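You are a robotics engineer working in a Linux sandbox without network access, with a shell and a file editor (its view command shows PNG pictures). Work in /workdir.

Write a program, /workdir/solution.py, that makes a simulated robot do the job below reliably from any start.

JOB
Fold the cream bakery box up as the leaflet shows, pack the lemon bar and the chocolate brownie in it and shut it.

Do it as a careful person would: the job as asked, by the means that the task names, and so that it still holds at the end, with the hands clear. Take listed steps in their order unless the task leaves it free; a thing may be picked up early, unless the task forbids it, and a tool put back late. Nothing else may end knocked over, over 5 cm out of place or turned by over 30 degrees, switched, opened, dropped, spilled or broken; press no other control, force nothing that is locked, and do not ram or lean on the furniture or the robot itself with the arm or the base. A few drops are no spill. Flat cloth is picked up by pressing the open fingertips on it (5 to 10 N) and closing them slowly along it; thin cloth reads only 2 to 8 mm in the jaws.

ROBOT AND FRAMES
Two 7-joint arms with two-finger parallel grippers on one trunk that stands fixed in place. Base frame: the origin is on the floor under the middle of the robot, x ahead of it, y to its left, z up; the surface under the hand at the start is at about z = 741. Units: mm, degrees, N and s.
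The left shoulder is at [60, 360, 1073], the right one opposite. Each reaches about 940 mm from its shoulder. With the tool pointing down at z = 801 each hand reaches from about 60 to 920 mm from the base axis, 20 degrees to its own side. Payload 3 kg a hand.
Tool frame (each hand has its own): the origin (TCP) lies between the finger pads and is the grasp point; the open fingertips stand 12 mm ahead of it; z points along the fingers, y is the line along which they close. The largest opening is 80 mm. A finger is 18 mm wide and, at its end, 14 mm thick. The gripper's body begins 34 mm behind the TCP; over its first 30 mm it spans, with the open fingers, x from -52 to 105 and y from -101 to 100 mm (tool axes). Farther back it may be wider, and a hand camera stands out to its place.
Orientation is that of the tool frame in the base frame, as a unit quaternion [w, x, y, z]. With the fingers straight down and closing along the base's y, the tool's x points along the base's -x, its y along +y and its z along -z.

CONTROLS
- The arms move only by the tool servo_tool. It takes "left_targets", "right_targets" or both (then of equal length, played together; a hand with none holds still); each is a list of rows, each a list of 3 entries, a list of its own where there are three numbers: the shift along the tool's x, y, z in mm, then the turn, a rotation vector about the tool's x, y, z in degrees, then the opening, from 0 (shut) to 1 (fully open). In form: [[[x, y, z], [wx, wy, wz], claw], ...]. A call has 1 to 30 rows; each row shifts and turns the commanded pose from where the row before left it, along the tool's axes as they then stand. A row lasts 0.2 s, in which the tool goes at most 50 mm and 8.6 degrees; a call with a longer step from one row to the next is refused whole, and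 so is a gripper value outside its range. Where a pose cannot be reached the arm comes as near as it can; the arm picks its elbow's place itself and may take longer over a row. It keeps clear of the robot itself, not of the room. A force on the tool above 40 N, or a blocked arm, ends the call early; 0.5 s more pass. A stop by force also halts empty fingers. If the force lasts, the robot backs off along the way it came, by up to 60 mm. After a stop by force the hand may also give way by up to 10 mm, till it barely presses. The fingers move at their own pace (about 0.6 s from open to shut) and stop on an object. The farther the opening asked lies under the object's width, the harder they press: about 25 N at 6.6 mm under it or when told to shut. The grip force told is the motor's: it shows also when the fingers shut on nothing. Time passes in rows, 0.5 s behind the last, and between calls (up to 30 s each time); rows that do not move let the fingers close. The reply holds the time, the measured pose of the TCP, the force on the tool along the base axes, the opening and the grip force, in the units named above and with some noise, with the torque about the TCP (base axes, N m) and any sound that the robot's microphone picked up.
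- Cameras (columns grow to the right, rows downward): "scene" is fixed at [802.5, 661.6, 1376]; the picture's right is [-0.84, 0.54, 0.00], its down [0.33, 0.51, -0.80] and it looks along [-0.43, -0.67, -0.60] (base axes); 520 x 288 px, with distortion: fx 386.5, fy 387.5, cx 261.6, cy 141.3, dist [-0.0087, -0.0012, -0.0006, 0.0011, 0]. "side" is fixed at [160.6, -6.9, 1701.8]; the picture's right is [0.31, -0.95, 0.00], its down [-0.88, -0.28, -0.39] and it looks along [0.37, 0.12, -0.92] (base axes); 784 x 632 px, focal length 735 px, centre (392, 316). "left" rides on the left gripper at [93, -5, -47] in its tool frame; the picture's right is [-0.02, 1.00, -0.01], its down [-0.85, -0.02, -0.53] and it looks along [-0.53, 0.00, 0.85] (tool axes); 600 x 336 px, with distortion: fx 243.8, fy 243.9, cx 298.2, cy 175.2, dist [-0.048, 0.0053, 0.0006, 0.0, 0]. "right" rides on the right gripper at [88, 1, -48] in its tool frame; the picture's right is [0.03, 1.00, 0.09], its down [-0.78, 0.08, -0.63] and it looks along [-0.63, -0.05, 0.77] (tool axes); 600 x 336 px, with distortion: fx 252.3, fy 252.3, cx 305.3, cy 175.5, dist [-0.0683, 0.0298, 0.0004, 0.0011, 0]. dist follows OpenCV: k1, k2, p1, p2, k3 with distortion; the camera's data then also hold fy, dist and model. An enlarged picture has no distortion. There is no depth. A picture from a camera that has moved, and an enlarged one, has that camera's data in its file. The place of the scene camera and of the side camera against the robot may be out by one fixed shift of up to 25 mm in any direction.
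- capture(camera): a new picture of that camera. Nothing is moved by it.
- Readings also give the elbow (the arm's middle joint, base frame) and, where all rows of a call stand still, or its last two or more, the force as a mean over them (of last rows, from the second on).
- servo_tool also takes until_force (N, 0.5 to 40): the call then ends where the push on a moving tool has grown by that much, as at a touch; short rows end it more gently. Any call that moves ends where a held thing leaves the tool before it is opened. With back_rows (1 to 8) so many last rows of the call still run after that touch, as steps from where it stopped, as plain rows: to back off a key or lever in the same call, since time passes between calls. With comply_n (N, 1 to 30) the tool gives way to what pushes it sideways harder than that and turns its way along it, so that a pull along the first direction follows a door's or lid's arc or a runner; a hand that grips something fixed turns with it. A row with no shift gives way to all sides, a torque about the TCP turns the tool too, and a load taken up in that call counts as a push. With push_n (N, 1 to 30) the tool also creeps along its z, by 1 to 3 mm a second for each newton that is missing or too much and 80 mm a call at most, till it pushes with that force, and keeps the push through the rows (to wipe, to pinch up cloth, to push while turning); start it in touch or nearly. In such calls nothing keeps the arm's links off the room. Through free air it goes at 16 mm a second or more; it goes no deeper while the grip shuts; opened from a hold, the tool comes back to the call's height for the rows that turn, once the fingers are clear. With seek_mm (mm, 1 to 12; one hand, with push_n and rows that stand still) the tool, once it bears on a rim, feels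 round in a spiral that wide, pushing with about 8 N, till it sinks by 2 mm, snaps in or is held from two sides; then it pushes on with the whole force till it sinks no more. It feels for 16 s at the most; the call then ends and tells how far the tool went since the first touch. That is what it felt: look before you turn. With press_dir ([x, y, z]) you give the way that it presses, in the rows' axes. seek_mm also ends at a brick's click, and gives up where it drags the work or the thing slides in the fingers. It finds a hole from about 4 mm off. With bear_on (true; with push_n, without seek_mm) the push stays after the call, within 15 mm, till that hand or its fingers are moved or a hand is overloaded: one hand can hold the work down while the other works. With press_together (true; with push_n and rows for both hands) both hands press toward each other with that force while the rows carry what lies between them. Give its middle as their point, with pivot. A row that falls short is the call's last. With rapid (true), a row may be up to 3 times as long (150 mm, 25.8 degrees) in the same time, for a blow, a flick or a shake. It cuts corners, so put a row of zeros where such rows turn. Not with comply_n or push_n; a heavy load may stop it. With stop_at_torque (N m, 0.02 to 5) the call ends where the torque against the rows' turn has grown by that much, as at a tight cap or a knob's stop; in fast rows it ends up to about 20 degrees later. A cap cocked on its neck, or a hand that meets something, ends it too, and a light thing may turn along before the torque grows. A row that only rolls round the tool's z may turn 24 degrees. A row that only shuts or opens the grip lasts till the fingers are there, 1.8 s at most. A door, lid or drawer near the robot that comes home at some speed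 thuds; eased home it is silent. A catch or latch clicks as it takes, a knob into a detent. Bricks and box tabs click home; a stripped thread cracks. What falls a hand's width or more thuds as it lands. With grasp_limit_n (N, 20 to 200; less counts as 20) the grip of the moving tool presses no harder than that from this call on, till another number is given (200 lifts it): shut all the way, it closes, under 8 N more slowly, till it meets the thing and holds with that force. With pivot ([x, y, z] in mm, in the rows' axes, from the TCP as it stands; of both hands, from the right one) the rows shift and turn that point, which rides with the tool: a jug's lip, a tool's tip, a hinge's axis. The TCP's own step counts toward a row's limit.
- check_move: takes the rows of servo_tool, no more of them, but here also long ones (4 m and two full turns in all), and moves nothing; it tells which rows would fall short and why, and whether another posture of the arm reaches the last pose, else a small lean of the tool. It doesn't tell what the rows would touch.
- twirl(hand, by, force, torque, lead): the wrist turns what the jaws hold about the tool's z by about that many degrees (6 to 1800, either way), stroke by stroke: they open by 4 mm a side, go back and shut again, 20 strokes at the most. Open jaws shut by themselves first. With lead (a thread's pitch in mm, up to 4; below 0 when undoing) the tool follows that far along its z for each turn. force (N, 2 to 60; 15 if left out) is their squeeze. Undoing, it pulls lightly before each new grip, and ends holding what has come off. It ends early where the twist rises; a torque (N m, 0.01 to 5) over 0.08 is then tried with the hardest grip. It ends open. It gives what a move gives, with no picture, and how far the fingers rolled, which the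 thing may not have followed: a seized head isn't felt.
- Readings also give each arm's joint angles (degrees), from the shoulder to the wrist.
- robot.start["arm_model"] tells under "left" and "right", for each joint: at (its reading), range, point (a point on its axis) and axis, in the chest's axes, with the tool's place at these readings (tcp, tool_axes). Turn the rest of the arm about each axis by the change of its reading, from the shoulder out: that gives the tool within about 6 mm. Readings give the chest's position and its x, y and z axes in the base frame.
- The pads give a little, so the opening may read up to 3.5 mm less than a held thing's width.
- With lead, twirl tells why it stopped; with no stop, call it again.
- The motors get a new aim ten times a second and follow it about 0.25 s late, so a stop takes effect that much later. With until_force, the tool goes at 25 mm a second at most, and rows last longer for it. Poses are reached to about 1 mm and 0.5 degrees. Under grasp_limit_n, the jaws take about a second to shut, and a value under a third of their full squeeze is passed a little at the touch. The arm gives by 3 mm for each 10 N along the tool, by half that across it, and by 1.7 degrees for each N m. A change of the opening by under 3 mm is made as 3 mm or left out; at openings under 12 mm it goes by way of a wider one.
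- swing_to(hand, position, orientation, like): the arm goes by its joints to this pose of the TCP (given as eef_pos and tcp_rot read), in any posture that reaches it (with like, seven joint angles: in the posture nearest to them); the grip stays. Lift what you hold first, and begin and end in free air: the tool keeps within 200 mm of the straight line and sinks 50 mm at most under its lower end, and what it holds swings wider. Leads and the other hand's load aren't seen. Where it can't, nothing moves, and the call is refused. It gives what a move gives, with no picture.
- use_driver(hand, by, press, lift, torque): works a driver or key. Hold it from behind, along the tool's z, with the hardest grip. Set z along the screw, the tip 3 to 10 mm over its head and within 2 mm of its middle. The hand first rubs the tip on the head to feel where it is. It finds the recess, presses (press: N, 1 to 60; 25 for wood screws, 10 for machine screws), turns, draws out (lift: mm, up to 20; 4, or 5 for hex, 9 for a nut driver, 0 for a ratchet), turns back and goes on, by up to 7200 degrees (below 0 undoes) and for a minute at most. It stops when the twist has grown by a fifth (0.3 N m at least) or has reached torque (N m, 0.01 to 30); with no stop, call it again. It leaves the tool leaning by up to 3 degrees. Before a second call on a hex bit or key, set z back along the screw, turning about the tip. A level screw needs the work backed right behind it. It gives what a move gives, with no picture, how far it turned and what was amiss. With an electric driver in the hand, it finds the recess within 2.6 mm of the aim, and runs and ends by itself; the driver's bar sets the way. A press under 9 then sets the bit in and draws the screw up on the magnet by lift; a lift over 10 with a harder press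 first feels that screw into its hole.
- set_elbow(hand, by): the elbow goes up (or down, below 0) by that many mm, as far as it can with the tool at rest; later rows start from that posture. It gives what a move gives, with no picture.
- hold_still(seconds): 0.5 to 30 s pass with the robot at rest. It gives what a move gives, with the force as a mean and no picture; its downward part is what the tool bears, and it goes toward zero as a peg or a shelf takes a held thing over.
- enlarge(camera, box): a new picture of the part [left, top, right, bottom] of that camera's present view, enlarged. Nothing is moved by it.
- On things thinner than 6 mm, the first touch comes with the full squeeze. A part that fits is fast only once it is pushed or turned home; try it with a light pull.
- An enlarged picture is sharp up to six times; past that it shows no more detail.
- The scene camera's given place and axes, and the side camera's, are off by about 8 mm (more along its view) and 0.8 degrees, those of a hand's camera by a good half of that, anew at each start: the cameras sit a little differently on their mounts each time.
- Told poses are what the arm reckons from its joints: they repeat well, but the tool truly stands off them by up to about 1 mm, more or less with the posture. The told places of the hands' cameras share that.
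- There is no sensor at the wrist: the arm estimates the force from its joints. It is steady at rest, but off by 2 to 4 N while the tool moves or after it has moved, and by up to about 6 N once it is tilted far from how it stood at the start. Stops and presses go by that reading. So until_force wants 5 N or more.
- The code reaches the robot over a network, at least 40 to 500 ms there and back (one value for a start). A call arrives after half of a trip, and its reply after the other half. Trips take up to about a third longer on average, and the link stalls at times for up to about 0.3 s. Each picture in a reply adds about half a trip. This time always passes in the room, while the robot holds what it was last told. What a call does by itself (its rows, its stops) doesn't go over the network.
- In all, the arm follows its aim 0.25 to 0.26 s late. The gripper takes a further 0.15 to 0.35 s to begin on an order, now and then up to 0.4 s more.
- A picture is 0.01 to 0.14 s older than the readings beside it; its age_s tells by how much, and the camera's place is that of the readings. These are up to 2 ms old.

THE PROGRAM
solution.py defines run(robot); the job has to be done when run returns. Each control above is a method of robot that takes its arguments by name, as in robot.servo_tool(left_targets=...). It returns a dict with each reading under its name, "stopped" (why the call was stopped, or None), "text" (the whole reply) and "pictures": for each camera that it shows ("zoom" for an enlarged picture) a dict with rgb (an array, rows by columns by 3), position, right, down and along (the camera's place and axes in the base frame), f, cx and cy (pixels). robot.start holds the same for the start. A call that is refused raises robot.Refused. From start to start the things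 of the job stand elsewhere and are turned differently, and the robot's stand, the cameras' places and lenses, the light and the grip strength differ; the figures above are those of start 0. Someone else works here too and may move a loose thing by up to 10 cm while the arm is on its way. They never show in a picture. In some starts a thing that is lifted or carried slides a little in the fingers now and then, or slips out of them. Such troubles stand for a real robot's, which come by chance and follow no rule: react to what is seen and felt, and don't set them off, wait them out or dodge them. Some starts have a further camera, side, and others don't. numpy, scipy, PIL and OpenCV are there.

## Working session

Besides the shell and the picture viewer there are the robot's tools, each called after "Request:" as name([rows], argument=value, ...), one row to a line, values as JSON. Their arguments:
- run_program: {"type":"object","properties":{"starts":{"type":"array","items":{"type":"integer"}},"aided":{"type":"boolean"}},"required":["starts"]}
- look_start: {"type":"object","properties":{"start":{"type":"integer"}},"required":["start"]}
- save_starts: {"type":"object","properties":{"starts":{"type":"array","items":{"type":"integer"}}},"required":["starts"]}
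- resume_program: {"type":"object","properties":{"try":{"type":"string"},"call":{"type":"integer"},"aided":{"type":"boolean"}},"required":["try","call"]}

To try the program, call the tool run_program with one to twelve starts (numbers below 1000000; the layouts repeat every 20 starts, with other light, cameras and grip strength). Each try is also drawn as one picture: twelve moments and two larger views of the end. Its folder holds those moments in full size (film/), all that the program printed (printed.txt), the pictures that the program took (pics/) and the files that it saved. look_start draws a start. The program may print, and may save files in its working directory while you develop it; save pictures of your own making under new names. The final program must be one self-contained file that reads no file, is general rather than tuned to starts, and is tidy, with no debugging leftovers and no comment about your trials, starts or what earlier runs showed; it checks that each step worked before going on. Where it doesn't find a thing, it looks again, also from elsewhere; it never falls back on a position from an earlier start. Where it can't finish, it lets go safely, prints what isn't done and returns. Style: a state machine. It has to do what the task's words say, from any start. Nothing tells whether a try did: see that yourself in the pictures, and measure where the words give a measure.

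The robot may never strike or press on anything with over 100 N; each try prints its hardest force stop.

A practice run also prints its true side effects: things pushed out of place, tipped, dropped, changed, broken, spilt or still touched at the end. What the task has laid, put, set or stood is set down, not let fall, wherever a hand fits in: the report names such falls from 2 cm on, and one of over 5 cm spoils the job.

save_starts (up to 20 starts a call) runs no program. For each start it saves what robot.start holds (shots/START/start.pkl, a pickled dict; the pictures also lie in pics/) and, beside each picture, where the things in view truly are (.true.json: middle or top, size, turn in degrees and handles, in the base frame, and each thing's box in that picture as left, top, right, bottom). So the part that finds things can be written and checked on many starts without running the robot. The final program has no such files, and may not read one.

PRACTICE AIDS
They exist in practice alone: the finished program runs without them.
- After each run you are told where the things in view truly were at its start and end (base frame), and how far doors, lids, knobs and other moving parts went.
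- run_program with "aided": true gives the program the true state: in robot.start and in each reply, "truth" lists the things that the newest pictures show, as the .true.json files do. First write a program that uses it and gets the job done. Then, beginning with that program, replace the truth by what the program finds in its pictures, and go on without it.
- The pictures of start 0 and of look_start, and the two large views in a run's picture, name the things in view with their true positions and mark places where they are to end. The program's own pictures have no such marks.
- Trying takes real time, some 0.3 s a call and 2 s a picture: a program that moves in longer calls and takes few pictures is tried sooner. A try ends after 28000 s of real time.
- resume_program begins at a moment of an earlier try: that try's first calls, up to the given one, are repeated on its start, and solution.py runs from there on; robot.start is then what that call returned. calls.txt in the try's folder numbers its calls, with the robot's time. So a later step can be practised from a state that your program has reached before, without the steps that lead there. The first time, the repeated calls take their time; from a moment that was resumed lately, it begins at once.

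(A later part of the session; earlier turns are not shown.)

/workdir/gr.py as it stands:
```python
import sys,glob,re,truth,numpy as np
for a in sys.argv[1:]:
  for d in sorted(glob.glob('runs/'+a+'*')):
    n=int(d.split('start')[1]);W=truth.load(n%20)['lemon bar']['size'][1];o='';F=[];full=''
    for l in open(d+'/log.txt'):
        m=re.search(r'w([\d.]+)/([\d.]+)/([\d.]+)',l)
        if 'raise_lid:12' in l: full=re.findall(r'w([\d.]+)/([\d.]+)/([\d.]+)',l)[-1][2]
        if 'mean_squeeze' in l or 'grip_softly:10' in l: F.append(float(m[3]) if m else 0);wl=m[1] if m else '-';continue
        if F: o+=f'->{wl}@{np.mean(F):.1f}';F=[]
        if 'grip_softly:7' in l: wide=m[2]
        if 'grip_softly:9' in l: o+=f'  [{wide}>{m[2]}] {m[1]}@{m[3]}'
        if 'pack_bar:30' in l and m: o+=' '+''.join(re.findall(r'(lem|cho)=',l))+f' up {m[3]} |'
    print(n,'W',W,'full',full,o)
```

Request:
run_program(starts=[69,70,72,73,74,76,77,78,79,85], aided=true)

```text
start 69: the program ran to its end; ended at 1055 s after 485 calls; force stops 1, the hardest at 40 N; side effects: bake board was pushed out of place; picture: runs/075_start69/film.png
truly, at the start (base frame, mm): cream bakery box middle [473.0, -159.0, 751.0], turned 177.0 degrees; lemon bar middle [546.0, 210.0, 772.0], turned -58.0 degrees; cream bakery box inside top [473.0, -160.0, 752.0], turned 177.0 degrees; chocolate brownie middle [587.0, 124.0, 772.0], turned -146.0 degrees; bakery box leaflet middle [840.0, -198.0, 882.0], turned -80.0 degrees; cream bakery box left back ear middle [570.0, -261.0, 751.0], turned to 0.0 degrees (shut 90.0, open 0.0); cream bakery box left lid wing middle [556.0, -357.0, 751.0], turned to 0.0 degrees (shut 90.0, open 0.0); cream bakery box left side middle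 [576.0, -164.0, 751.0], turned to 0.0 degrees (shut 90.0, open 0.0); serving board middle [570.0, 170.0, 754.0], turned -148.0 degrees; cream bakery box back wall middle [468.0, -257.0, 751.0], turned to -0.0 degrees (shut 90.0, open 0.0); cream bakery box lid middle [463.0, -350.0, 751.0], turned to -0.0 degrees (shut 90.0, open 0.0); cream bakery box left front ear middle [581.0, -64.0, 751.0], turned to -0.0 degrees (shut 90.0, open 0.0); cream bakery box lid flap middle [458.0, -438.0, 751.0], turned to 0.0 degrees (shut 90.0, open 0.0); cream bakery box right back ear middle [365.0, -251.0, 751.0], turned to 0.0 degrees (shut 90.0, open 0.0); cream bakery box right lid wing middle [369.0, -348.0, 751.0], turned to 0.0 degrees (shut 90.0, open 0.0); cream bakery box front wall middle [478.0, -60.0, 751.0], turned to -0.0 degrees (shut 90.0, open 0.0)
truly, at the end (base frame, mm): cream bakery box middle [510.0, -145.0, 751.0], turned 138.0 degrees; lemon bar middle [481.0, -124.0, 766.0], turned -132.0 degrees; cream bakery box inside top [509.0, -147.0, 752.0], turned 138.0 degrees; chocolate brownie middle [531.0, -169.0, 766.0], turned -132.0 degrees; cream bakery box left lid wing middle [443.0, -347.0, 764.0], turned to 55.6 degrees (shut 90.0, open 0.0); cream bakery box lid flap middle [335.0, -339.0, 768.0], turned to 96.5 degrees (shut 90.0, open 0.0); cream bakery box lid middle [381.0, -287.0, 751.0], turned to -0.0 degrees (shut 90.0, open 0.0); cream bakery box left back ear middle [502.0, -240.0, 773.0], turned to 84.6 degrees (shut 90.0, open 0.0); cream bakery box right lid wing middle [315.0, -231.0, 764.0], turned to 52.7 degrees (shut 90.0, open 0.0); cream bakery box back wall middle [444.0, -218.0, 751.0], turned to 0.0 degrees (shut 90.0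, open 0.0); serving board middle [548.0, 239.0, 754.0], turned -135.0 degrees; cream bakery box right back ear middle [417.0, -162.0, 773.0], turned to 86.3 degrees (shut 90.0, open 0.0); cream bakery box left side middle [571.0, -200.0, 773.0], turned to 88.5 degrees (shut 90.0, open 0.0)
truly, parts that move: cream bakery box left back ear turns from 90 (shut) to 0 (open) degrees: 0 at the start, -30.2 to 162.7 on the way, 84.6 at the end; cream bakery box left lid wing turns from 90 (shut) to 0 (open) degrees: 0 at the start, 0 to 102.7 on the way, 55.6 at the end; cream bakery box left side turns from 90 (shut) to 0 (open) degrees: 0 at the start, 0 to 147.1 on the way, 88.5 at the end; cream bakery box back wall turns from 90 (shut) to 0 (open) degrees: -0 at the start, -0.1 to 0.5 on the way, 0 at the end; cream bakery box lid turns from 90 (shut) to 0 (open) degrees: -0 at the start, -0.1 to 0.1 on the way, -0 at the end; cream bakery box left front ear turns from 90 (shut) to 0 (open) degrees: -0 at the start, -30.3 to 162.4 on the way, 89.9 at the end; cream bakery box lid flap turns from 90 (shut) to 0 (open) degrees: 0 at the start, 0 to 161.5 on the way, 96.5 at the end; cream bakery box right back ear turns from 90 (shut) to 0 (open) degrees: 0 at the start, -31.7 to 163.3 on the way, 86.3 at the end
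Could not pack the second bar: the box has been moved.
Could not pack the second bar: a hand met something.
Could not pack the second bar: a hand met something.
Could not pack the second bar: a hand met something.
Could not pack the second bar: the brownie is no longer where it was.
Not done: pack the second bar, raise the lid, lower the lid, shut the lid.

start 70: the program ran to its end; ended at 904 s after 443 calls; force stops 0; side effects: none; picture: runs/075_start70/film.png
truly, at the start (base frame, mm): cream bakery box middle [472.0, -193.0, 736.0], turned -174.0 degrees; lemon bar middle [460.0, 151.0, 758.0], turned 55.0 degrees; cream bakery box inside top [472.0, -195.0, 738.0], turned -174.0 degrees; chocolate brownie middle [536.0, 123.0, 758.0], turned -91.0 degrees; serving board middle [506.0, 153.0, 740.0], turned -116.0 degrees; cream bakery box left back ear middle [584.0, -281.0, 736.0], turned to 0.0 degrees (shut 90.0, open 0.0); cream bakery box back wall middle [481.0, -291.0, 736.0], turned to -0.0 degrees (shut 90.0, open 0.0); cream bakery box left lid wing middle [583.0, -378.0, 736.0], turned to 0.0 degrees (shut 90.0, open 0.0); cream bakery box lid middle [490.0, -384.0, 736.0], turned to 0.0 degrees (shut 90.0, open 0.0); cream bakery box left side middle [574.0, -183.0, 736.0], turned to 0.0 degrees (shut 90.0, open 0.0); cream bakery box right back ear middle [379.0, -301.0, 736.0], turned to 0.0 degrees (shut 90.0, open 0.0); cream bakery box right lid wing middle [398.0, -396.0, 736.0], turned to 0.0 degrees (shut 90.0, open 0.0); cream bakery box lid flap middle [499.0, -472.0, 736.0], turned to 0.0 degrees (shut 90.0, open 0.0); cream bakery box right side middle [369.0, -203.0, 736.0], turned to 0.0 degrees (shut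 90.0, open 0.0); cream bakery box left front ear middle [565.0, -84.0, 736.0], turned to -0.0 degrees (shut 90.0, open 0.0); cream bakery box front wall middle [462.0, -96.0, 736.0], turned to -0.0 degrees (shut 90.0, open 0.0)
truly, at the end (base frame, mm): cream bakery box middle [544.0, -66.0, 736.0], turned 157.0 degrees; lemon bar middle [574.0, -82.0, 750.0], turned 67.0 degrees; cream bakery box inside top [544.0, -67.0, 738.0], turned 157.0 degrees; chocolate brownie middle [512.0, -55.0, 750.0], turned -113.0 degrees
truly, parts that move: cream bakery box left back ear turns from 90 (shut) to 0 (open) degrees: 0 at the start, -27.9 to 165.6 on the way, 90 at the end; cream bakery box back wall turns from 90 (shut) to 0 (open) degrees: -0 at the start, -0.1 to 90.6 on the way, 90.6 at the end; cream bakery box left lid wing turns from 90 (shut) to 0 (open) degrees: 0 at the start, 0 to 103.2 on the way, 87.3 at the end; cream bakery box lid turns from 90 (shut) to 0 (open) degrees: 0 at the start, -1.5 to 90.4 on the way, 90.4 at the end; cream bakery box left side turns from 90 (shut) to 0 (open) degrees: 0 at the start, 0 to 146.5 on the way, 89.1 at the end; cream bakery box right back ear turns from 90 (shut) to 0 (open) degrees: 0 at the start, -27.9 to 162 on the way, 90 at the end; cream bakery box right lid wing turns from 90 (shut) to 0 (open) degrees: 0 at the start, 0 to 98.3 on the way, 87.3 at the end; cream bakery box lid flap turns from 90 (shut) to 0 (open) degrees: 0 at the start, 0 to 163.5 on the way, 97.7 at the end

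start 72: the program ran to its end; ended at 832 s after 412 calls; force stops 0; side effects: none; picture: runs/075_start72/film.png
truly, at the start (base frame, mm): cream bakery box middle [541.0, -128.0, 745.0], turned 159.0 degrees; lemon bar middle [564.0, 139.0, 766.0], turned 173.0 degrees; cream bakery box inside top [540.0, -130.0, 746.0], turned 159.0 degrees; chocolate brownie middle [526.0, 222.0, 766.0], turned 7.0 degrees; cream bakery box back wall middle [506.0, -220.0, 745.0], turned to -0.0 degrees (shut 90.0, open 0.0); cream bakery box lid middle [473.0, -307.0, 745.0], turned to 0.0 degrees (shut 90.0, open 0.0); cream bakery box left lid wing middle [560.0, -343.0, 745.0], turned to 0.0 degrees (shut 90.0, open 0.0); cream bakery box left back ear middle [603.0, -256.0, 745.0], turned to 0.0 degrees (shut 90.0, open 0.0); cream bakery box right lid wing middle [385.0, -277.0, 745.0], turned to 0.0 degrees (shut 90.0, open 0.0); cream bakery box right back ear middle [410.0, -183.0, 745.0], turned to 0.0 degrees (shut 90.0, open 0.0); serving board middle [555.0, 188.0, 748.0], turned -151.0 degrees; cream bakery box lid flap middle [442.0, -390.0, 745.0], turned to 0.0 degrees (shut 90.0, open 0.0); cream bakery box left side middle [637.0, -165.0, 745.0], turned to 0.0 degrees (shut 90.0, open 0.0); cream bakery box right side middle [444.0, -92.0, 745.0], turned to 0.0 degrees (shut 90.0, open 0.0); cream bakery box front wall middle [576.0, -36.0, 745.0], turned to -0.0 degrees (shut 90.0, open 0.0); cream bakery box left front ear middle [673.0, -71.0, 745.0], turned to -0.0 degrees (shut 90.0, open 0.0)
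truly, at the end (base frame, mm): cream bakery box middle [588.0, -66.0, 745.0], turned 147.0 degrees; lemon bar middle [557.0, -50.0, 759.0], turned -122.0 degrees; cream bakery box inside top [587.0, -68.0, 746.0], turned 147.0 degrees; chocolate brownie middle [614.0, -86.0, 759.0], turned 58.0 degrees; serving board middle [555.0, 188.0, 748.0], turned -151.0 degrees
truly, parts that move: cream bakery box back wall turns from 90 (shut) to 0 (open) degrees: -0 at the start, -0.1 to 90.6 on the way, 90.6 at the end; cream bakery box lid turns from 90 (shut) to 0 (open) degrees: 0 at the start, -1.1 to 90 on the way, 90 at the end; cream bakery box left lid wing turns from 90 (shut) to 0 (open) degrees: 0 at the start, 0 to 103.7 on the way, 87.3 at the end; cream bakery box left back ear turns from 90 (shut) to 0 (open) degrees: 0 at the start, -27.9 to 162.9 on the way, 90 at the end; cream bakery box right lid wing turns from 90 (shut) to 0 (open) degrees: 0 at the start, 0 to 99 on the way, 87.3 at the end; cream bakery box right back ear turns from 90 (shut) to 0 (open) degrees: 0 at the start, -25.3 to 162.8 on the way, 90 at the end; cream bakery box lid flap turns from 90 (shut) to 0 (open) degrees: 0 at the start, 0 to 161.5 on the way, 96.4 at the end; cream bakery box left side turns from 90 (shut) to 0 (open) degrees: 0 at the start, 0 to 146.2 on the way, 89 at the end

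start 73: the program ran to its end; ended at 1068 s after 527 calls; force stops 0; side effects: none; picture: runs/075_start73/film.png
truly, at the start (base frame, mm): cream bakery box middle [492.0, -90.0, 745.0], turned 164.0 degrees; lemon bar middle [450.0, 245.0, 767.0], turned 77.0 degrees; cream bakery box inside top [492.0, -91.0, 747.0], turned 164.0 degrees; chocolate brownie middle [532.0, 174.0, 767.0], turned 68.0 degrees; bakery box leaflet middle [787.0, -66.0, 877.0], turned -82.0 degrees; cream bakery box left side middle [591.0, -118.0, 745.0], turned to 0.0 degrees (shut 90.0, open 0.0); cream bakery box left back ear middle [564.0, -212.0, 745.0], turned to 0.0 degrees (shut 90.0, open 0.0); cream bakery box left front ear middle [619.0, -22.0, 745.0], turned to -0.0 degrees (shut 90.0, open 0.0); cream bakery box back wall middle [465.0, -184.0, 745.0], turned to -0.0 degrees (shut 90.0, open 0.0); cream bakery box front wall middle [519.0, 5.0, 745.0], turned to -0.0 degrees (shut 90.0, open 0.0); serving board middle [486.0, 207.0, 749.0], turned 48.0 degrees; cream bakery box wall top middle [526.0, 29.0, 745.0], turned to -0.0 degrees (shut 90.0, open 0.0); cream bakery box left lid wing middle [528.0, -302.0, 745.0], turned to 0.0 degrees (shut 90.0, open 0.0); cream bakery box inner wall middle [533.0, 52.0, 745.0], turned to 0.0 degrees (shut 90.0, open 0.0); cream bakery box lid middle [439.0, -273.0, 745.0], turned to 0.0 degrees (shut 90.0, open 0.0); cream bakery box right side middle [393.0, -61.0, 745.0], turned to 0.0 degrees (shut 90.0, open 0.0)
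truly, at the end (base frame, mm): cream bakery box middle [480.0, -83.0, 745.0], turned 147.0 degrees; lemon bar middle [446.0, -66.0, 760.0], turned 57.0 degrees; cream bakery box inside top [479.0, -84.0, 747.0], turned 147.0 degrees; chocolate brownie middle [505.0, -103.0, 760.0], turned 58.0 degrees; serving board middle [486.0, 207.0, 749.0], turned 48.0 degrees; cream bakery box left back ear middle [488.0, -175.0, 767.0], turned to 90.0 degrees (shut 90.0, open 0.0); cream bakery box back wall middle [439.0, -147.0, 767.0], turned to 90.6 degrees (shut 90.0, open 0.0)
truly, parts that move: cream bakery box left side turns from 90 (shut) to 0 (open) degrees: 0 at the start, 0 to 146.6 on the way, 89.1 at the end; cream bakery box left back ear turns from 90 (shut) to 0 (open) degrees: 0 at the start, -28.1 to 161.2 on the way, 90 at the end; cream bakery box left front ear turns from 90 (shut) to 0 (open) degrees: -0 at the start, -28.2 to 161.7 on the way, 89.5 at the end; cream bakery box back wall turns from 90 (shut) to 0 (open) degrees: -0 at the start, -0.1 to 90.6 on the way, 90.6 at the end; cream bakery box front wall turns from 90 (shut) to 0 (open) degrees: -0 at the start, -0.1 to 90.9 on the way, 89.3 at the end; cream bakery box wall top turns from 90 (shut) to 0 (open) degrees: -0 at the start, -0.2 to 98.1 on the way, 85 at the end; cream bakery box left lid wing turns from 90 (shut) to 0 (open) degrees: 0 at the start, 0 to 102.2 on the way, 87.3 at the end; cream bakery box inner wall turns from 90 (shut) to 0 (open) degrees: 0 at the start, -1.3 to 108.5 on the way, 94 at the end
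Could not lock the front wall: the tabs are not in their slots.

start 74: the program ran to its end; ended at 946 s after 437 calls; force stops 0; side effects: none; picture: runs/075_start74/film.png
truly, at the start (base frame, mm): cream bakery box middle [610.0, -189.0, 741.0], turned 127.0 degrees; lemon bar middle [567.0, 184.0, 762.0], turned 26.0 degrees; cream bakery box inside top [609.0, -190.0, 742.0], turned 127.0 degrees; chocolate brownie middle [598.0, 77.0, 762.0], turned 40.0 degrees; serving board middle [591.0, 113.0, 744.0], turned 24.0 degrees; cream bakery box left back ear middle [594.0, -330.0, 741.0], turned to 0.0 degrees (shut 90.0, open 0.0); cream bakery box left lid wing middle [512.0, -380.0, 741.0], turned to 0.0 degrees (shut 90.0, open 0.0); cream bakery box back wall middle [532.0, -248.0, 741.0], turned to -0.0 degrees (shut 90.0, open 0.0); cream bakery box left side middle [673.0, -272.0, 741.0], turned to 0.0 degrees (shut 90.0, open 0.0); cream bakery box lid middle [458.0, -304.0, 741.0], turned to 0.0 degrees (shut 90.0, open 0.0); cream bakery box right front ear middle [629.0, -47.0, 741.0], turned to -0.0 degrees (shut 90.0, open 0.0); cream bakery box lid flap middle [387.0, -358.0, 741.0], turned to 0.0 degrees (shut 90.0, open 0.0); cream bakery box left front ear middle [753.0, -211.0, 741.0], turned to -0.0 degrees (shut 90.0, open 0.0); cream bakery box right back ear middle [471.0, -166.0, 741.0], turned to 0.0 degrees (shut 90.0, open 0.0); cream bakery box right lid wing middle [399.0, -232.0, 741.0], turned to 0.0 degrees (shut 90.0, open 0.0); cream bakery box front wall middle [689.0, -130.0, 741.0], turned to -0.0 degrees (shut 90.0, open 0.0)
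truly, at the end (base frame, mm): cream bakery box middle [581.0, -146.0, 741.0], turned 150.0 degrees; lemon bar middle [606.0, -166.0, 755.0], turned 61.0 degrees; cream bakery box inside top [580.0, -148.0, 742.0], turned 150.0 degrees; chocolate brownie middle [546.0, -132.0, 755.0], turned 61.0 degrees; cream bakery box back wall middle [542.0, -213.0, 762.0], turned to 90.6 degrees (shut 90.0, open 0.0); cream bakery box left back ear middle [594.0, -239.0, 762.0], turned to 90.0 degrees (shut 90.0, open 0.0); cream bakery box right back ear middle [494.0, -181.0, 762.0], turned to 90.0 degrees (shut 90.0, open 0.0); cream bakery box lid middle [578.0, -150.0, 783.0], turned to 90.2 degrees (shut 90.0, open 0.0)
truly, parts that move: cream bakery box left back ear turns from 90 (shut) to 0 (open) degrees: 0 at the start, -27.3 to 163.6 on the way, 90 at the end; cream bakery box left lid wing turns from 90 (shut) to 0 (open) degrees: 0 at the start, 0 to 105.2 on the way, 87.3 at the end; cream bakery box back wall turns from 90 (shut) to 0 (open) degrees: -0 at the start, -0.1 to 90.6 on the way, 90.6 at the end; cream bakery box left side turns from 90 (shut) to 0 (open) degrees: 0 at the start, 0 to 145.8 on the way, 89.1 at the end; cream bakery box lid turns from 90 (shut) to 0 (open) degrees: 0 at the start, -1.2 to 90.2 on the way, 90.2 at the end; cream bakery box right front ear turns from 90 (shut) to 0 (open) degrees: -0 at the start, -26.2 to 165.4 on the way, 89.5 at the end; cream bakery box lid flap turns from 90 (shut) to 0 (open) degrees: 0 at the start, 0 to 160.3 on the way, 95.8 at the end; cream bakery box left front ear turns from 90 (shut) to 0 (open) degrees: -0 at the start, -27.3 to 162 on the way, 89.5 at the end

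start 76: the program ran to its end; ended at 980 s after 483 calls; force stops 0; side effects: none; picture: runs/075_start76/film.png
truly, at the start (base frame, mm): cream bakery box middle [583.0, -111.0, 734.0], turned 171.0 degrees; lemon bar middle [461.0, 165.0, 756.0], turned 117.0 degrees; cream bakery box inside top [583.0, -113.0, 735.0], turned 171.0 degrees; chocolate brownie middle [519.0, 220.0, 756.0], turned 142.0 degrees; serving board middle [493.0, 198.0, 737.0], turned -18.0 degrees; cream bakery box back wall middle [567.0, -208.0, 734.0], turned to -0.0 degrees (shut 90.0, open 0.0); cream bakery box right back ear middle [466.0, -191.0, 734.0], turned to 0.0 degrees (shut 90.0, open 0.0); cream bakery box lid middle [553.0, -300.0, 734.0], turned to 0.0 degrees (shut 90.0, open 0.0); cream bakery box right lid wing middle [460.0, -288.0, 734.0], turned to 0.0 degrees (shut 90.0, open 0.0); cream bakery box right side middle [481.0, -95.0, 734.0], turned to 0.0 degrees (shut 90.0, open 0.0); cream bakery box inner wall middle [606.0, 35.0, 734.0], turned to 0.0 degrees (shut 90.0, open 0.0); cream bakery box left back ear middle [669.0, -224.0, 734.0], turned to 0.0 degrees (shut 90.0, open 0.0); cream bakery box left lid wing middle [645.0, -317.0, 734.0], turned to 0.0 degrees (shut 90.0, open 0.0); cream bakery box lid flap middle [539.0, -387.0, 734.0], turned to 0.0 degrees (shut 90.0, open 0.0); cream bakery box wall top middle [602.0, 11.0, 734.0], turned to -0.0 degrees (shut 90.0, open 0.0); cream bakery box left side middle [685.0, -127.0, 734.0], turned to 0.0 degrees (shut 90.0, open 0.0)
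truly, at the end (base frame, mm): cream bakery box middle [541.0, -54.0, 734.0], turned 158.0 degrees; lemon bar middle [509.0, -46.0, 749.0], turned 68.0 degrees; cream bakery box inside top [541.0, -56.0, 735.0], turned 158.0 degrees; chocolate brownie middle [570.0, -69.0, 749.0], turned 68.0 degrees; serving board middle [493.0, 198.0, 737.0], turned -18.0 degrees
truly, parts that move: cream bakery box back wall turns from 90 (shut) to 0 (open) degrees: -0 at the start, -0.1 to 90.6 on the way, 90.6 at the end; cream bakery box right back ear turns from 90 (shut) to 0 (open) degrees: 0 at the start, -27.9 to 162 on the way, 90 at the end; cream bakery box lid turns from 90 (shut) to 0 (open) degrees: 0 at the start, -0.8 to 90.3 on the way, 90.3 at the end; cream bakery box right lid wing turns from 90 (shut) to 0 (open) degrees: 0 at the start, 0 to 98.8 on the way, 87.3 at the end; cream bakery box right side turns from 90 (shut) to 0 (open) degrees: 0 at the start, 0 to 146.1 on the way, 89.1 at the end; cream bakery box inner wall turns from 90 (shut) to 0 (open) degrees: 0 at the start, -1.3 to 103 on the way, 94.2 at the end; cream bakery box left back ear turns from 90 (shut) to 0 (open) degrees: 0 at the start, -27.5 to 162.4 on the way, 90 at the end; cream bakery box left lid wing turns from 90 (shut) to 0 (open) degrees: 0 at the start, 0 to 103.9 on the way, 87.3 at the end
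Could not lock the front wall: the tabs are not in their slots.

start 77: the program ran to its end; ended at 956 s after 434 calls; force stops 0; side effects: none; picture: runs/075_start77/film.png
truly, at the start (base frame, mm): cream bakery box middle [545.0, -101.0, 744.0], turned 166.0 degrees; lemon bar middle [425.0, 202.0, 765.0], turned 169.0 degrees; cream bakery box inside top [545.0, -102.0, 745.0], turned 166.0 degrees; chocolate brownie middle [534.0, 196.0, 765.0], turned -90.0 degrees; serving board middle [474.0, 186.0, 747.0], turned 89.0 degrees; cream bakery box inner wall middle [582.0, 42.0, 744.0], turned to 0.0 degrees (shut 90.0, open 0.0); cream bakery box right front ear middle [471.0, 22.0, 744.0], turned to -0.0 degrees (shut 90.0, open 0.0); cream bakery box wall top middle [576.0, 19.0, 744.0], turned to -0.0 degrees (shut 90.0, open 0.0); cream bakery box left lid wing middle [587.0, -312.0, 744.0], turned to 0.0 degrees (shut 90.0, open 0.0); cream bakery box left back ear middle [620.0, -221.0, 744.0], turned to 0.0 degrees (shut 90.0, open 0.0); cream bakery box front wall middle [570.0, -5.0, 744.0], turned to -0.0 degrees (shut 90.0, open 0.0); bakery box leaflet middle [818.0, -135.0, 875.0], turned -86.0 degrees; cream bakery box lid middle [497.0, -286.0, 744.0], turned to 0.0 degrees (shut 90.0, open 0.0); cream bakery box back wall middle [521.0, -196.0, 744.0], turned to -0.0 degrees (shut 90.0, open 0.0); cream bakery box left side middle [645.0, -126.0, 744.0], turned to 0.0 degrees (shut 90.0, open 0.0); cream bakery box lid flap middle [475.0, -372.0, 744.0], turned to 0.0 degrees (shut 90.0, open 0.0)
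truly, at the end (base frame, mm): cream bakery box middle [546.0, -45.0, 744.0], turned 126.0 degrees; lemon bar middle [517.0, -18.0, 758.0], turned -144.0 degrees; cream bakery box inside top [544.0, -46.0, 745.0], turned 126.0 degrees; chocolate brownie middle [562.0, -73.0, 758.0], turned -143.0 degrees; serving board middle [474.0, 186.0, 747.0], turned 89.0 degrees
truly, parts that move: cream bakery box inner wall turns from 90 (shut) to 0 (open) degrees: 0 at the start, -1.3 to 107.8 on the way, 94.6 at the end; cream bakery box right front ear turns from 90 (shut) to 0 (open) degrees: -0 at the start, -27.9 to 163.7 on the way, 89.5 at the end; cream bakery box wall top turns from 90 (shut) to 0 (open) degrees: -0 at the start, -0.2 to 98.1 on the way, 84.4 at the end; cream bakery box left lid wing turns from 90 (shut) to 0 (open) degrees: 0 at the start, 0 to 101.9 on the way, 87.3 at the end; cream bakery box left back ear turns from 90 (shut) to 0 (open) degrees: 0 at the start, -27.9 to 161.8 on the way, 90 at the end; cream bakery box front wall turns from 90 (shut) to 0 (open) degrees: -0 at the start, -0.1 to 90.8 on the way, 89.3 at the end; cream bakery box lid turns from 90 (shut) to 0 (open) degrees: 0 at the start, -1 to 90.4 on the way, 90.4 at the end; cream bakery box back wall turns from 90 (shut) to 0 (open) degrees: -0 at the start, -0.1 to 90.6 on the way, 90.6 at the end

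start 78: the program ran to its end; ended at 918 s after 445 calls; force stops 0; side effects: none; picture: runs/075_start78/film.png
truly, at the start (base frame, mm): cream bakery box middle [696.0, -218.0, 751.0], turned 178.0 degrees; lemon bar middle [623.0, 95.0, 773.0], turned 91.0 degrees; cream bakery box inside top [695.0, -219.0, 753.0], turned 178.0 degrees; chocolate brownie middle [539.0, 145.0, 773.0], turned -134.0 degrees; serving board middle [575.0, 121.0, 755.0], turned 70.0 degrees; cream bakery box right side middle [592.0, -214.0, 751.0], turned to 0.0 degrees (shut 90.0, open 0.0); cream bakery box right back ear middle [589.0, -312.0, 751.0], turned to 0.0 degrees (shut 90.0, open 0.0); cream bakery box right front ear middle [596.0, -114.0, 751.0], turned to -0.0 degrees (shut 90.0, open 0.0); cream bakery box right lid wing middle [596.0, -408.0, 751.0], turned to 0.0 degrees (shut 90.0, open 0.0); cream bakery box back wall middle [692.0, -316.0, 751.0], turned to -0.0 degrees (shut 90.0, open 0.0); cream bakery box front wall middle [699.0, -119.0, 751.0], turned to -0.0 degrees (shut 90.0, open 0.0); cream bakery box wall top middle [700.0, -94.0, 751.0], turned to -0.0 degrees (shut 90.0, open 0.0); cream bakery box lid middle [689.0, -409.0, 751.0], turned to 0.0 degrees (shut 90.0, open 0.0); cream bakery box inner wall middle [700.0, -70.0, 751.0], turned to 0.0 degrees (shut 90.0, open 0.0); cream bakery box left side middle [799.0, -221.0, 751.0], turned to 0.0 degrees (shut 90.0, open 0.0); cream bakery box left back ear middle [795.0, -319.0, 751.0], turned to 0.0 degrees (shut 90.0, open 0.0)
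truly, at the end (base frame, mm): cream bakery box middle [606.0, -114.0, 751.0], turned 132.0 degrees; lemon bar middle [579.0, -91.0, 767.0], turned 42.0 degrees; cream bakery box inside top [605.0, -115.0, 753.0], turned 132.0 degrees; chocolate brownie middle [625.0, -141.0, 767.0], turned -138.0 degrees; cream bakery box left back ear middle [590.0, -206.0, 773.0], turned to 90.0 degrees (shut 90.0, open 0.0); cream bakery box back wall middle [549.0, -166.0, 773.0], turned to 90.6 degrees (shut 90.0, open 0.0)
truly, parts that move: cream bakery box right side turns from 90 (shut) to 0 (open) degrees: 0 at the start, 0 to 144.8 on the way, 89.1 at the end; cream bakery box right back ear turns from 90 (shut) to 0 (open) degrees: 0 at the start, -24.8 to 163.2 on the way, 90 at the end; cream bakery box right front ear turns from 90 (shut) to 0 (open) degrees: -0 at the start, -24.8 to 165.5 on the way, 89.5 at the end; cream bakery box right lid wing turns from 90 (shut) to 0 (open) degrees: 0 at the start, 0 to 98.6 on the way, 87.3 at the end; cream bakery box back wall turns from 90 (shut) to 0 (open) degrees: -0 at the start, -0 to 90.6 on the way, 90.6 at the end; cream bakery box front wall turns from 90 (shut) to 0 (open) degrees: -0 at the start, -0.1 to 90.8 on the way, 89.3 at the end; cream bakery box wall top turns from 90 (shut) to 0 (open) degrees: -0 at the start, -0.1 to 98.1 on the way, 83.2 at the end; cream bakery box lid turns from 90 (shut) to 0 (open) degrees: 0 at the start, -0.3 to 90.3 on the way, 90.3 at the end

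start 79: the program ran to its end; ended at 923 s after 438 calls; force stops 0; side effects: none; picture: runs/075_start79/film.png
truly, at the start (base frame, mm): cream bakery box middle [440.0, -112.0, 744.0], turned -159.0 degrees; lemon bar middle [461.0, 149.0, 765.0], turned -90.0 degrees; cream bakery box inside top [441.0, -114.0, 745.0], turned -159.0 degrees; chocolate brownie middle [389.0, 257.0, 765.0], turned 35.0 degrees; cream bakery box back wall middle [474.0, -204.0, 744.0], turned to -0.0 degrees (shut 90.0, open 0.0); cream bakery box lid middle [507.0, -291.0, 744.0], turned to 0.0 degrees (shut 90.0, open 0.0); cream bakery box left back ear middle [571.0, -167.0, 744.0], turned to 0.0 degrees (shut 90.0, open 0.0); cream bakery box left lid wing middle [595.0, -261.0, 744.0], turned to 0.0 degrees (shut 90.0, open 0.0); cream bakery box right back ear middle [378.0, -239.0, 744.0], turned to 0.0 degrees (shut 90.0, open 0.0); cream bakery box right lid wing middle [421.0, -326.0, 744.0], turned to 0.0 degrees (shut 90.0, open 0.0); serving board middle [435.0, 199.0, 747.0], turned 45.0 degrees; cream bakery box left side middle [537.0, -76.0, 744.0], turned to 0.0 degrees (shut 90.0, open 0.0); cream bakery box lid flap middle [538.0, -374.0, 744.0], turned to 0.0 degrees (shut 90.0, open 0.0); cream bakery box right side middle [343.0, -148.0, 744.0], turned to 0.0 degrees (shut 90.0, open 0.0); cream bakery box front wall middle [405.0, -20.0, 744.0], turned to -0.0 degrees (shut 90.0, open 0.0); cream bakery box left front ear middle [501.0, 18.0, 744.0], turned to -0.0 degrees (shut 90.0, open 0.0)
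truly, at the end (base frame, mm): cream bakery box middle [535.0, -27.0, 744.0], turned 139.0 degrees; lemon bar middle [506.0, -7.0, 757.0], turned -132.0 degrees; cream bakery box inside top [534.0, -28.0, 745.0], turned 139.0 degrees; chocolate brownie middle [558.0, -51.0, 757.0], turned 49.0 degrees; serving board middle [435.0, 199.0, 747.0], turned 45.0 degrees
truly, parts that move: cream bakery box back wall turns from 90 (shut) to 0 (open) degrees: -0 at the start, -0.1 to 90.6 on the way, 90.6 at the end; cream bakery box lid turns from 90 (shut) to 0 (open) degrees: 0 at the start, -1 to 90.5 on the way, 90.5 at the end; cream bakery box left back ear turns from 90 (shut) to 0 (open) degrees: 0 at the start, -27.9 to 165.5 on the way, 90 at the end; cream bakery box left lid wing turns from 90 (shut) to 0 (open) degrees: 0 at the start, 0 to 103.6 on the way, 87.3 at the end; cream bakery box right back ear turns from 90 (shut) to 0 (open) degrees: 0 at the start, -27.9 to 163.9 on the way, 90 at the end; cream bakery box right lid wing turns from 90 (shut) to 0 (open) degrees: 0 at the start, 0 to 97.6 on the way, 87.3 at the end; cream bakery box left side turns from 90 (shut) to 0 (open) degrees: 0 at the start, 0 to 146.5 on the way, 89.1 at the end; cream bakery box lid flap turns from 90 (shut) to 0 (open) degrees: 0 at the start, 0 to 162 on the way, 96.8 at the end

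start 85: the program ran to its end; ended at 1135 s after 521 calls; force stops 4, the hardest at 49 N; side effects: none; picture: runs/075_start85/film.png
truly, at the start (base frame, mm): cream bakery box middle [442.0, -194.0, 747.0], turned 146.0 degrees; lemon bar middle [543.0, 98.0, 770.0], turned 2.0 degrees; cream bakery box inside top [441.0, -196.0, 749.0], turned 146.0 degrees; chocolate brownie middle [447.0, 92.0, 770.0], turned 99.0 degrees; cream bakery box left back ear middle [473.0, -333.0, 747.0], turned to 0.0 degrees (shut 90.0, open 0.0); cream bakery box left lid wing middle [411.0, -408.0, 747.0], turned to 0.0 degrees (shut 90.0, open 0.0); cream bakery box left side middle [527.0, -252.0, 747.0], turned to 0.0 degrees (shut 90.0, open 0.0); serving board middle [501.0, 83.0, 751.0], turned -85.0 degrees; cream bakery box back wall middle [387.0, -276.0, 747.0], turned to -0.0 degrees (shut 90.0, open 0.0); cream bakery box lid middle [335.0, -353.0, 747.0], turned to 0.0 degrees (shut 90.0, open 0.0); bakery box leaflet middle [780.0, -269.0, 878.0], turned -96.0 degrees; cream bakery box left front ear middle [583.0, -168.0, 747.0], turned to -0.0 degrees (shut 90.0, open 0.0); cream bakery box inner wall middle [524.0, -72.0, 747.0], turned to 0.0 degrees (shut 90.0, open 0.0); cream bakery box right front ear middle [412.0, -54.0, 747.0], turned to -0.0 degrees (shut 90.0, open 0.0); cream bakery box wall top middle [510.0, -92.0, 747.0], turned to 0.0 degrees (shut 90.0, open 0.0); cream bakery box lid flap middle [286.0, -427.0, 747.0], turned to 0.0 degrees (shut 90.0, open 0.0)
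truly, at the end (base frame, mm): cream bakery box middle [460.0, -158.0, 747.0], turned 152.0 degrees; lemon bar middle [430.0, -146.0, 763.0], turned 61.0 degrees; cream bakery box inside top [459.0, -160.0, 749.0], turned 152.0 degrees; chocolate brownie middle [489.0, -177.0, 763.0], turned 62.0 degrees; cream bakery box left back ear middle [476.0, -250.0, 769.0], turned to 90.0 degrees (shut 90.0, open 0.0); cream bakery box back wall middle [424.0, -226.0, 769.0], turned to 90.6 degrees (shut 90.0, open 0.0); cream bakery box right back ear middle [375.0, -196.0, 769.0], turned to 90.0 degrees (shut 90.0, open 0.0); cream bakery box lid middle [458.0, -162.0, 789.0], turned to 90.4 degrees (shut 90.0, open 0.0); cream bakery box left lid wing middle [528.0, -197.0, 773.0], turned to 87.3 degrees (shut 90.0, open 0.0); cream bakery box left side middle [532.0, -197.0, 769.0], turned to 89.1 degrees (shut 90.0, open 0.0)
truly, parts that move: cream bakery box left back ear turns from 90 (shut) to 0 (open) degrees: 0 at the start, -34 to 164.6 on the way, 90 at the end; cream bakery box left lid wing turns from 90 (shut) to 0 (open) degrees: 0 at the start, 0 to 104.8 on the way, 87.3 at the end; cream bakery box left side turns from 90 (shut) to 0 (open) degrees: 0 at the start, 0 to 147.9 on the way, 89.1 at the end; cream bakery box back wall turns from 90 (shut) to 0 (open) degrees: -0 at the start, -0.4 to 90.6 on the way, 90.6 at the end; cream bakery box lid turns from 90 (shut) to 0 (open) degrees: 0 at the start, -1.1 to 90.4 on the way, 90.4 at the end; cream bakery box left front ear turns from 90 (shut) to 0 (open) degrees: -0 at the start, -34.1 to 164.9 on the way, 89.5 at the end; cream bakery box inner wall turns from 90 (shut) to 0 (open) degrees: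 0 at the start, 0 to 108.6 on the way, 94.5 at the end; cream bakery box right front ear turns from 90 (shut) to 0 (open) degrees: -0 at the start, -28.1 to 164.8 on the way, 89.5 at the end
Could not fold the near wing: a finger could not get down to its place.
```

```bash
cd /workdir; ./sm.sh 075; sed -i "s/'grip_softly:10'/'grip_softly:10'/; s/pack_bar:30/pack_bar:31/" gr.py; python3 gr.py 075
```

```text
075_start69
  lock the front wall (call 174) 197 land:4<fold_front:33 !heard: click, click
  pack the second bar (call 342) Trouble('the box has been moved') ['pack_bar', 'check_place'
  pack the second bar (call 373) 413 grip:1<pack_bar:37 !STOP stopped in row 1 (left hand): the force on the tool passed its limit at 40 N (the readings are from after the
  Bump('a hand met something') ['pack_bar', 'grip', 'go', 'move'
  pack the second bar (call 422) #  bars
  #  bars
  447 pack_bar:27 !STOP stopped in row 13 (left hand): the force on the tool changed by as much as was asked; the commanded pose now l
  Bump('a hand met something') ['pack_bar', 'go', 'move'
  pack the second bar (call 453) 465 pack_bar:27 !STOP stopped in row 12 (left hand): the force on the tool changed by as much as was asked; the commanded pose now l
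  Bump('a hand met something') ['pack_bar', 'go', 'move'
  pack the second bar (call 471) Trouble('the brownie is no longer where it was') ['pack_bar'
075_start70
075_start72
  near front ear (call 117) fit s0.64 s-=88/79
  lock the front wall (call 153) 192 land:4<fold_front:33 !heard: click, click
075_start73
  lock the front wall (call 178) Trouble('the tabs are not in their slots') ['fold_front'
  lock the front wall (call 235) 263 land:4<fold_front:33 !heard: click, click
075_start74
  lock the front wall (call 172) 195 land:4<fold_front:33 !heard: click, click
075_start76
  lock the front wall (call 171) Trouble('the tabs are not in their slots') ['fold_front'
  lock the front wall (call 228) 247 land:4<fold_front:33 !heard: click, click
075_start77
  lock the front wall (call 175) 198 land:4<fold_front:33 !heard: click, click
  pack the second bar (call 342) 365 pack_bar:36 !STOP stopped in row 13 (left hand): the held thing left the tool; the commanded pose is now the measured one
075_start78
  lock the front wall (call 169) 200 land:4<fold_front:33 !heard: click, click
075_start79
  lock the front wall (call 176) 199 land:4<fold_front:33 !heard: click, click
075_start85
  lock the front wall (call 194) 225 land:4<fold_front:33 !heard: click, click
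  near wing (call 232) 259 land:4<press:3 !STOP stopped in row 26 (right hand): the force on the tool passed its limit at 47 N (the readings are from after th
  260 land:4<press:3 !STOP stopped in row 14 (right hand): the force on the tool passed its limit at 47 N (the readings are from after th
  261 land:4<press:3 !STOP stopped in row 15 (right hand): the force on the tool passed its limit at 49 N (the readings are from after th
  Bump('a finger could not get down to its place') ['fold_wing', 'fold', 'press', 'land'
  near wing (call 270) 281 land:4<press:3 !STOP stopped in row 26 (right hand): the force on the tool passed its limit at 47 N (the readings are from after th
69 W 50.0 full    [75.9>45.6] 52.9@0.2->45.6@2.5  [76.8>46.5] 52.9@0.0->46.7@1.5  [76.4>46.1] 52.9@0.1->47.0@3.8->50.2@0.0
70 W 44.0 full 31.2   [71.5>41.2] 44.5@0.7->41.3@1.3  [71.5>40.1] 43.7@4.4->40.0@2.8  [70.6>40.3] 44.2@7.2->40.6@2.7
72 W 45.0 full 37.3   [71.2>40.9] 50.8@0.0->41.2@1.9  [72.1>41.8] 48.1@0.1->41.6@1.6
73 W 52.0 full 42.2   [78.4>48.1] 63.5@0.1->48.3@2.1  [79.2>48.9] 58.5@0.0->49.2@1.2  [79.2>47.8] 67.3@0.0->48.1@2.2
74 W 51.0 full 24.1   [78.2>47.9] 49.3@3.1->48.4@1.3  [78.2>46.8] 48.0@3.3->47.3@2.1  [77.6>47.3] 48.4@3.3->80.1@0.1
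76 W 45.0 full 24.2   [72.2>41.9] 42.9@2.7->42.5@1.7  [72.6>42.3] 44.0@6.7->42.2@2.1
77 W 52.0 full 42.7   [78.4>48.1] 60.0@0.1->48.4@2.0  [79.0>48.7] 57.7@0.0->49.0@1.5
78 W 51.0 full 27.5   [77.1>46.8] 49.8@2.5->46.4@2.9  [77.8>47.5] 50.4@7.5->48.1@1.5  [77.8>46.4] 50.4@8.8->46.0@3.4
79 W 48.0 full 39.9   [73.7>43.4] 50.0@0.0->43.8@1.8  [74.9>44.6] 53.5@0.0->43.8@2.4
85 W 48.0 full 29.2   [75.1>44.8] 48.0@8.4->45.2@1.6  [75.7>45.4] 46.4@6.0->44.9@2.2
```

```bash
cd /workdir && awk '/== pack the first/{f=1} f' runs/075_start69/log.txt | grep -v "swing\|mean_sq\|hold_.*hover" | cut -c1-250 | head -64
```

```text
# == pack the first bar (call 294, t 684)
295 servo approach:3<slide:9 L(-161,185,77) e(-0.7,-0.0,0.4) F(2,-1,-1) w79.9/80.0/0.1 R(53,-111,77) e(-0.5,0.2,0.3) F(-0,1,1) w79.9/80.0/0.1 
298 servo hover:2<approach:6 L(-102,80,76) e(-0.3,-0.5,-0.5) F(-0,-0,-1) w79.9/80.0/0.0 R(53,-112,77) e(-0.2,-0.4,-0.0) F(-1,1,1) w79.9/80.0/0.0 
302 servo approach:8<slide:9 L(-102,80,70) e(-0.2,-0.5,0.1) F(0,-0,-1) w79.9/80.0/0.1 R(53,-111,25) e(-0.1,0.5,0.1) F(-0,1,1) w79.9/80.0/0.0 
303 servo land:4<press:3 L(-101,79,62) e(0.5,-0.6,2.2) F(-2,-0,3) w79.7/80.0/0.1 box=579,-62,-30t0
304 servo land:4<press:3 L(-101,79,62) e(0.5,-0.7,2.2) F(-1,-0,3) w79.9/80.0/0.1 R(53,-111,18) e(-0.4,0.2,3.2) F(-0,-1,8) w79.9/80.0/0.1 
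305 servo slide:12<make_room:11 L(-116,55,62) e(1.1,0.5,2.1) F(1,1,2) w79.9/80.0/0.1 R(-16,-141,18) e(1.2,1.5,3.3) F(4,5,8) w79.4/80.0/0.1 box=533,-69,-43t0
306 servo slide:12<make_room:11 L(-117,53,62) e(1.1,0.6,2.1) F(1,2,2) w79.9/80.0/0.0 R(-20,-143,18) e(1.8,1.5,3.4) F(5,3,9) w79.4/80.0/0.1 box=531,-70,-44t0
307 servo withdraw:4<look:2 L(-183,150,77) e(0.2,-0.6,-0.1) F(0,-1,-0) w79.9/80.0/0.1 R(47,-98,77) e(-0.2,-0.3,-0.2) F(-1,0,0) w79.9/80.0/0.1 box=529,-70,-44t0
309 servo hover:2<views_from:3 L(-120,33,191) e(-0.1,-0.4,0.5) F(1,1,-3) w79.9/80.0/0.1 R(120,-94,190) e(-0.4,0.0,-0.0) F(-2,0,-2) w79.9/80.0/0.1 
# fit True 529.2,-70.6,-44.6,749.6 err 0.2,-0.6,-0.6,0.1 s0.97 s-=89/89 e--=90/86 e-+=90/90 s+=87/89 e+-=86/85 e++=90/90 fr=89/89 in=90/97 w-=56/53 w+=56/56 fl=99/97 0.6s
313 servo pack_bar:5 R(203,-178,230) e(-0.5,0.2,0.0) F(-1,0,-0) w79.9/80.0/0.1 
314 servo hover:2<views_from:3 L(-122,233,210) e(-0.2,-0.5,-0.0) F(0,0,-2) w79.9/80.0/0.1 
317 servo hover:2<views_from:3 L(-181,219,210) e(-0.3,0.2,-0.2) F(0,0,-2) w79.9/80.0/0.1 
#  bars bro 587,124,34,760,102,49,26 s1.45 lem 546,210,122,760,100,48,26 s1.45
320 servo hover:2<pack_bar:24 L(-184,211,77) e(0.5,-0.2,0.1) F(0,0,-1) w77.0/75.9/0.0 
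323 servo pack_bar:27 L(-185,211,27) e(0.3,-0.2,0.3) F(1,1,0) w77.0/75.9/0.1 
324 servo grip_softly:7<pack_bar:29 L(-185,211,27) e(0.2,-0.1,-0.6) F(1,1,0) w77.0/75.9/0.1 
325 hold_ wait:1<grip_softly:8 
326 servo grip_softly:9<pack_bar:29 L(-185,211,27) e(0.2,-0.1,-0.4) F(1,1,-2) w52.9/45.6/0.2 
327 hold_ wait:1<grip_softly:10 Lw45.6/45.6/2.6 
331 servo pack_bar:30 L(-185,212,75) e(0.1,0.0,-0.0) F(1,1,-2) w45.6/45.6/2.0 lem=546,211,821,-58,0
332 servo pack_bar:33 L(-36,-3,74) e(-0.2,-0.3,-0.6) F(0,1,-2) w45.6/45.6/2.2 lem=502,-47,820,-135,0
335 servo pack_bar:36 L(-36,-3,21) e(-0.2,-0.2,-0.3) F(1,0,-1) w45.6/45.6/2.7 box=527,-67,-44t0 lem=502,-47,766,-135,0
336 servo grip:1<pack_bar:37 L(-36,-3,21) e(0.2,-0.3,-0.3) F(2,1,-0) w52.4/52.6/0.1 box=526,-65,-43t0 lem=501,-46,765,-135,0
337 servo pack_bar:39 L(-36,-3,77) e(-0.2,-0.2,0.1) F(1,1,-1) w52.4/52.6/0.0 lem=501,-46,766,-135,0
339 servo hover:2<views_from:3 L(-120,34,190) e(-0.0,-0.1,-0.1) F(0,-0,-1) w79.9/80.0/0.1 R(119,-94,189) e(-0.5,-0.0,-0.5) F(-1,1,0) w79.9/80.0/0.1 
# fit True 525.4,-65.1,-43.6,749.6 err -0.6,-0.1,-0.6,0.1 s0.93 s-=89/89 e--=90/86 e-+=90/90 s+=87/89 e+-=86/85 e++=90/90 fr=89/89 in=90/97 w-=56/53 w+=56/56 fl=99/97 0.5s
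#  bars lem 501,-47,45,752,101,48,26 s1.42
# == pack the second bar (call 342, t 777)
343 servo pack_bar:5 R(200,-182,230) e(-0.7,-0.2,-0.2) F(-1,0,-1) w79.9/80.0/0.1 
344 servo hover:2<views_from:3 L(-61,213,210) e(0.7,0.8,-0.5) F(-0,0,-0) w79.9/80.0/0.2 
347 servo hover:2<views_from:3 L(-121,198,210) e(0.3,-0.2,0.3) F(0,2,-1) w79.9/80.0/0.1 
#  bars bro 588,124,34,760,102,49,26 s1.34
350 servo hover:2<pack_bar:24 L(-85,180,77) e(-0.4,0.2,0.2) F(0,-0,-1) w77.0/76.8/0.1 
353 servo pack_bar:27 L(-84,180,27) e(0.5,0.3,0.4) F(1,1,-1) w77.0/76.8/0.0 
354 servo grip_softly:7<pack_bar:29 L(-85,180,27) e(0.4,0.3,-0.7) F(1,1,-1) w77.0/76.8/0.0 
355 hold_ wait:1<grip_softly:8 
356 servo grip_softly:9<pack_bar:29 L(-85,180,27) e(0.4,0.3,0.3) F(1,1,-1) w52.9/46.5/0.0 
357 hold_ wait:1<grip_softly:10 Lw46.4/46.5/0.9 cho=587,123,772,-146,0
361 servo pack_bar:30 L(-85,180,75) e(-0.1,-0.3,-0.2) F(1,1,-3) w46.7/46.5/1.6 cho=586,123,819,-146,0
362 servo pack_bar:33 L(38,-3,75) e(-0.1,-0.2,0.1) F(-1,2,-1) w46.7/46.5/1.9 box=490,-140,-55t0 lem=471,-117,766,-146,0 cho=576,-64,789,-131,31
# TROUBLE Trouble('the box has been moved') ['pack_bar', 'check_place'] [42.4, 39.4, 0.5, 99.1, -0.7, 41.6, -90.5] [9.4, -3.3, -6.4, 137.2, -0.6, 46.2, -41.7]
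365 servo let_go:5 L(-85,180,70) e(0.2,0.2,-0.0) F(0,-0,-1) w46.4/46.5/1.5 cho=618,141,783,-149,24
366 servo let_go:5 L(-84,180,32) e(1.2,0.3,4.6) F(-1,0,7) w48.1/46.5/6.7 cho=624,148,769,-146,14
367 servo grip:1<let_go:10 L(-84,180,30) e(1.2,0.4,3.4) F(1,-0,0) w58.3/58.1/0.0 cho=623,148,769,-146,11
368 servo rise:2<let_go:11 L(-85,180,77) e(0.2,0.1,0.4) F(1,1,-2) w58.3/58.1/0.0 
369 servo let_go:13 L(-168,267,76) e(-0.5,0.5,-0.5) F(1,-0,-2) w58.3/58.1/0.1 
370 servo hover:2<views_from:3 L(-118,37,190) e(0.3,-0.1,0.3) F(1,0,-1) w79.9/80.0/0.1 R(118,-97,190) e(-0.2,-0.0,-0.4) F(0,-1,1) w79.9/80.0/0.0 
# fit True 489.6,-140.4,-55.6,749.6 err -0.4,-0.4,-0.6,0.1 s0.90 s-=89/89 e--=90/86 e-+=90/90 s+=87/89 e+-=86/85 e++=90/90 fr=89/89 in=90/97 w-=56/53 w+=56/56 fl=99/97 0.6s
# == pack the second bar (call 373, t 838)
374 servo approach:3<slide:9 L(-198,133,77) e(0.4,-0.2,0.2) F(1,0,-1) w79.9/80.0/0.0 R(51,-97,77) e(-0.5,-0.4,0.3) F(-2,1,1) w79.9/80.0/0.1 
376 servo hover:2<approach:6 L(-99,65,77) e(-0.2,-0.5,0.0) F(0,1,-1) w79.9/80.0/0.0 R(51,-96,77) e(-0.3,0.2,0.3) F(-1,-0,0) w79.9/80.0/0.0 
380 servo approach:8<slide:9 L(-99,65,70) e(0.5,-0.1,-0.0) F(-0,-0,-1) w79.9/80.0/0.1 R(51,-96,25) e(0.1,0.2,-0.4) F(-1,0,1) w79.9/80.0/0.1 
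381 servo land:4<press:3 L(-99,65,62) e(0.7,0.1,2.0) F(-2,0,2) w79.7/80.0/0.0 
382 servo land:4<press:3 L(-98,65,62) e(0.8,0.1,2.0) F(-1,0,2) w79.7/80.0/0.1 R(51,-96,18) e(-0.2,-0.1,2.9) F(2,-0,13) w79.4/80.0/0.1 box=490,-141,-55t0
383 servo slide:12<make_room:11 L(-114,56,62) e(1.4,0.1,2.2) F(4,1,3) w79.9/80.0/0.1 R(90,-81,18) e(-3.5,-0.6,2.8) F(-7,-3,11) w79.9/80.0/0.0 in=96 fl=96 box=504,-142,-42t0 lem=479,-123,766,-132,0
384 servo withdraw:4<look:2 L(-179,173,77) e(0.3,-0.0,-0.3) F(1,-0,-3) w79.9/80.0/0.0 R(57,-112,77) e(-0.3,-0.3,-0.3) F(-1,1,-1) w79.9/80.0/0.0 box=504,-142,-41t0
386 servo hover:2<views_from:3 L(-113,46,190) e(0.2,0.1,0.1) F(-1,2,-1) w79.9/80.0/0.0 R(113,-105,191) e(0.4,0.5,0.5) F(-1,-0,-0) w79.9/80.0/0.1 
# fit True 504.3,-141.7,-41.6,749.6 err 0.3,0.3,-0.6,0.1 s0.91 s-=89/89 e--=90/86 e-+=90/90 s+=87/89 e+-=86/85 e++=90/90 fr=89/89 in=90/96 w-=56/53 w+=56/56 fl=99/96 0.6s
390 servo pack_bar:5 R(194,-189,230) e(0.1,-0.4,0.1) F(-1,0,-1) w79.9/80.0/0.1 
391 servo hover:2<views_from:3 L(-89,285,210) e(0.4,0.0,-0.2) F(2,-1,-2) w79.9/80.0/0.0 
394 servo hover:2<views_from:3 L(-149,273,210) e(0.3,-0.4,-0.1) F(0,0,-2) w79.9/80.0/0.1 
#  bars bro 624,147,34,758,101,49,25 s1.01
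```

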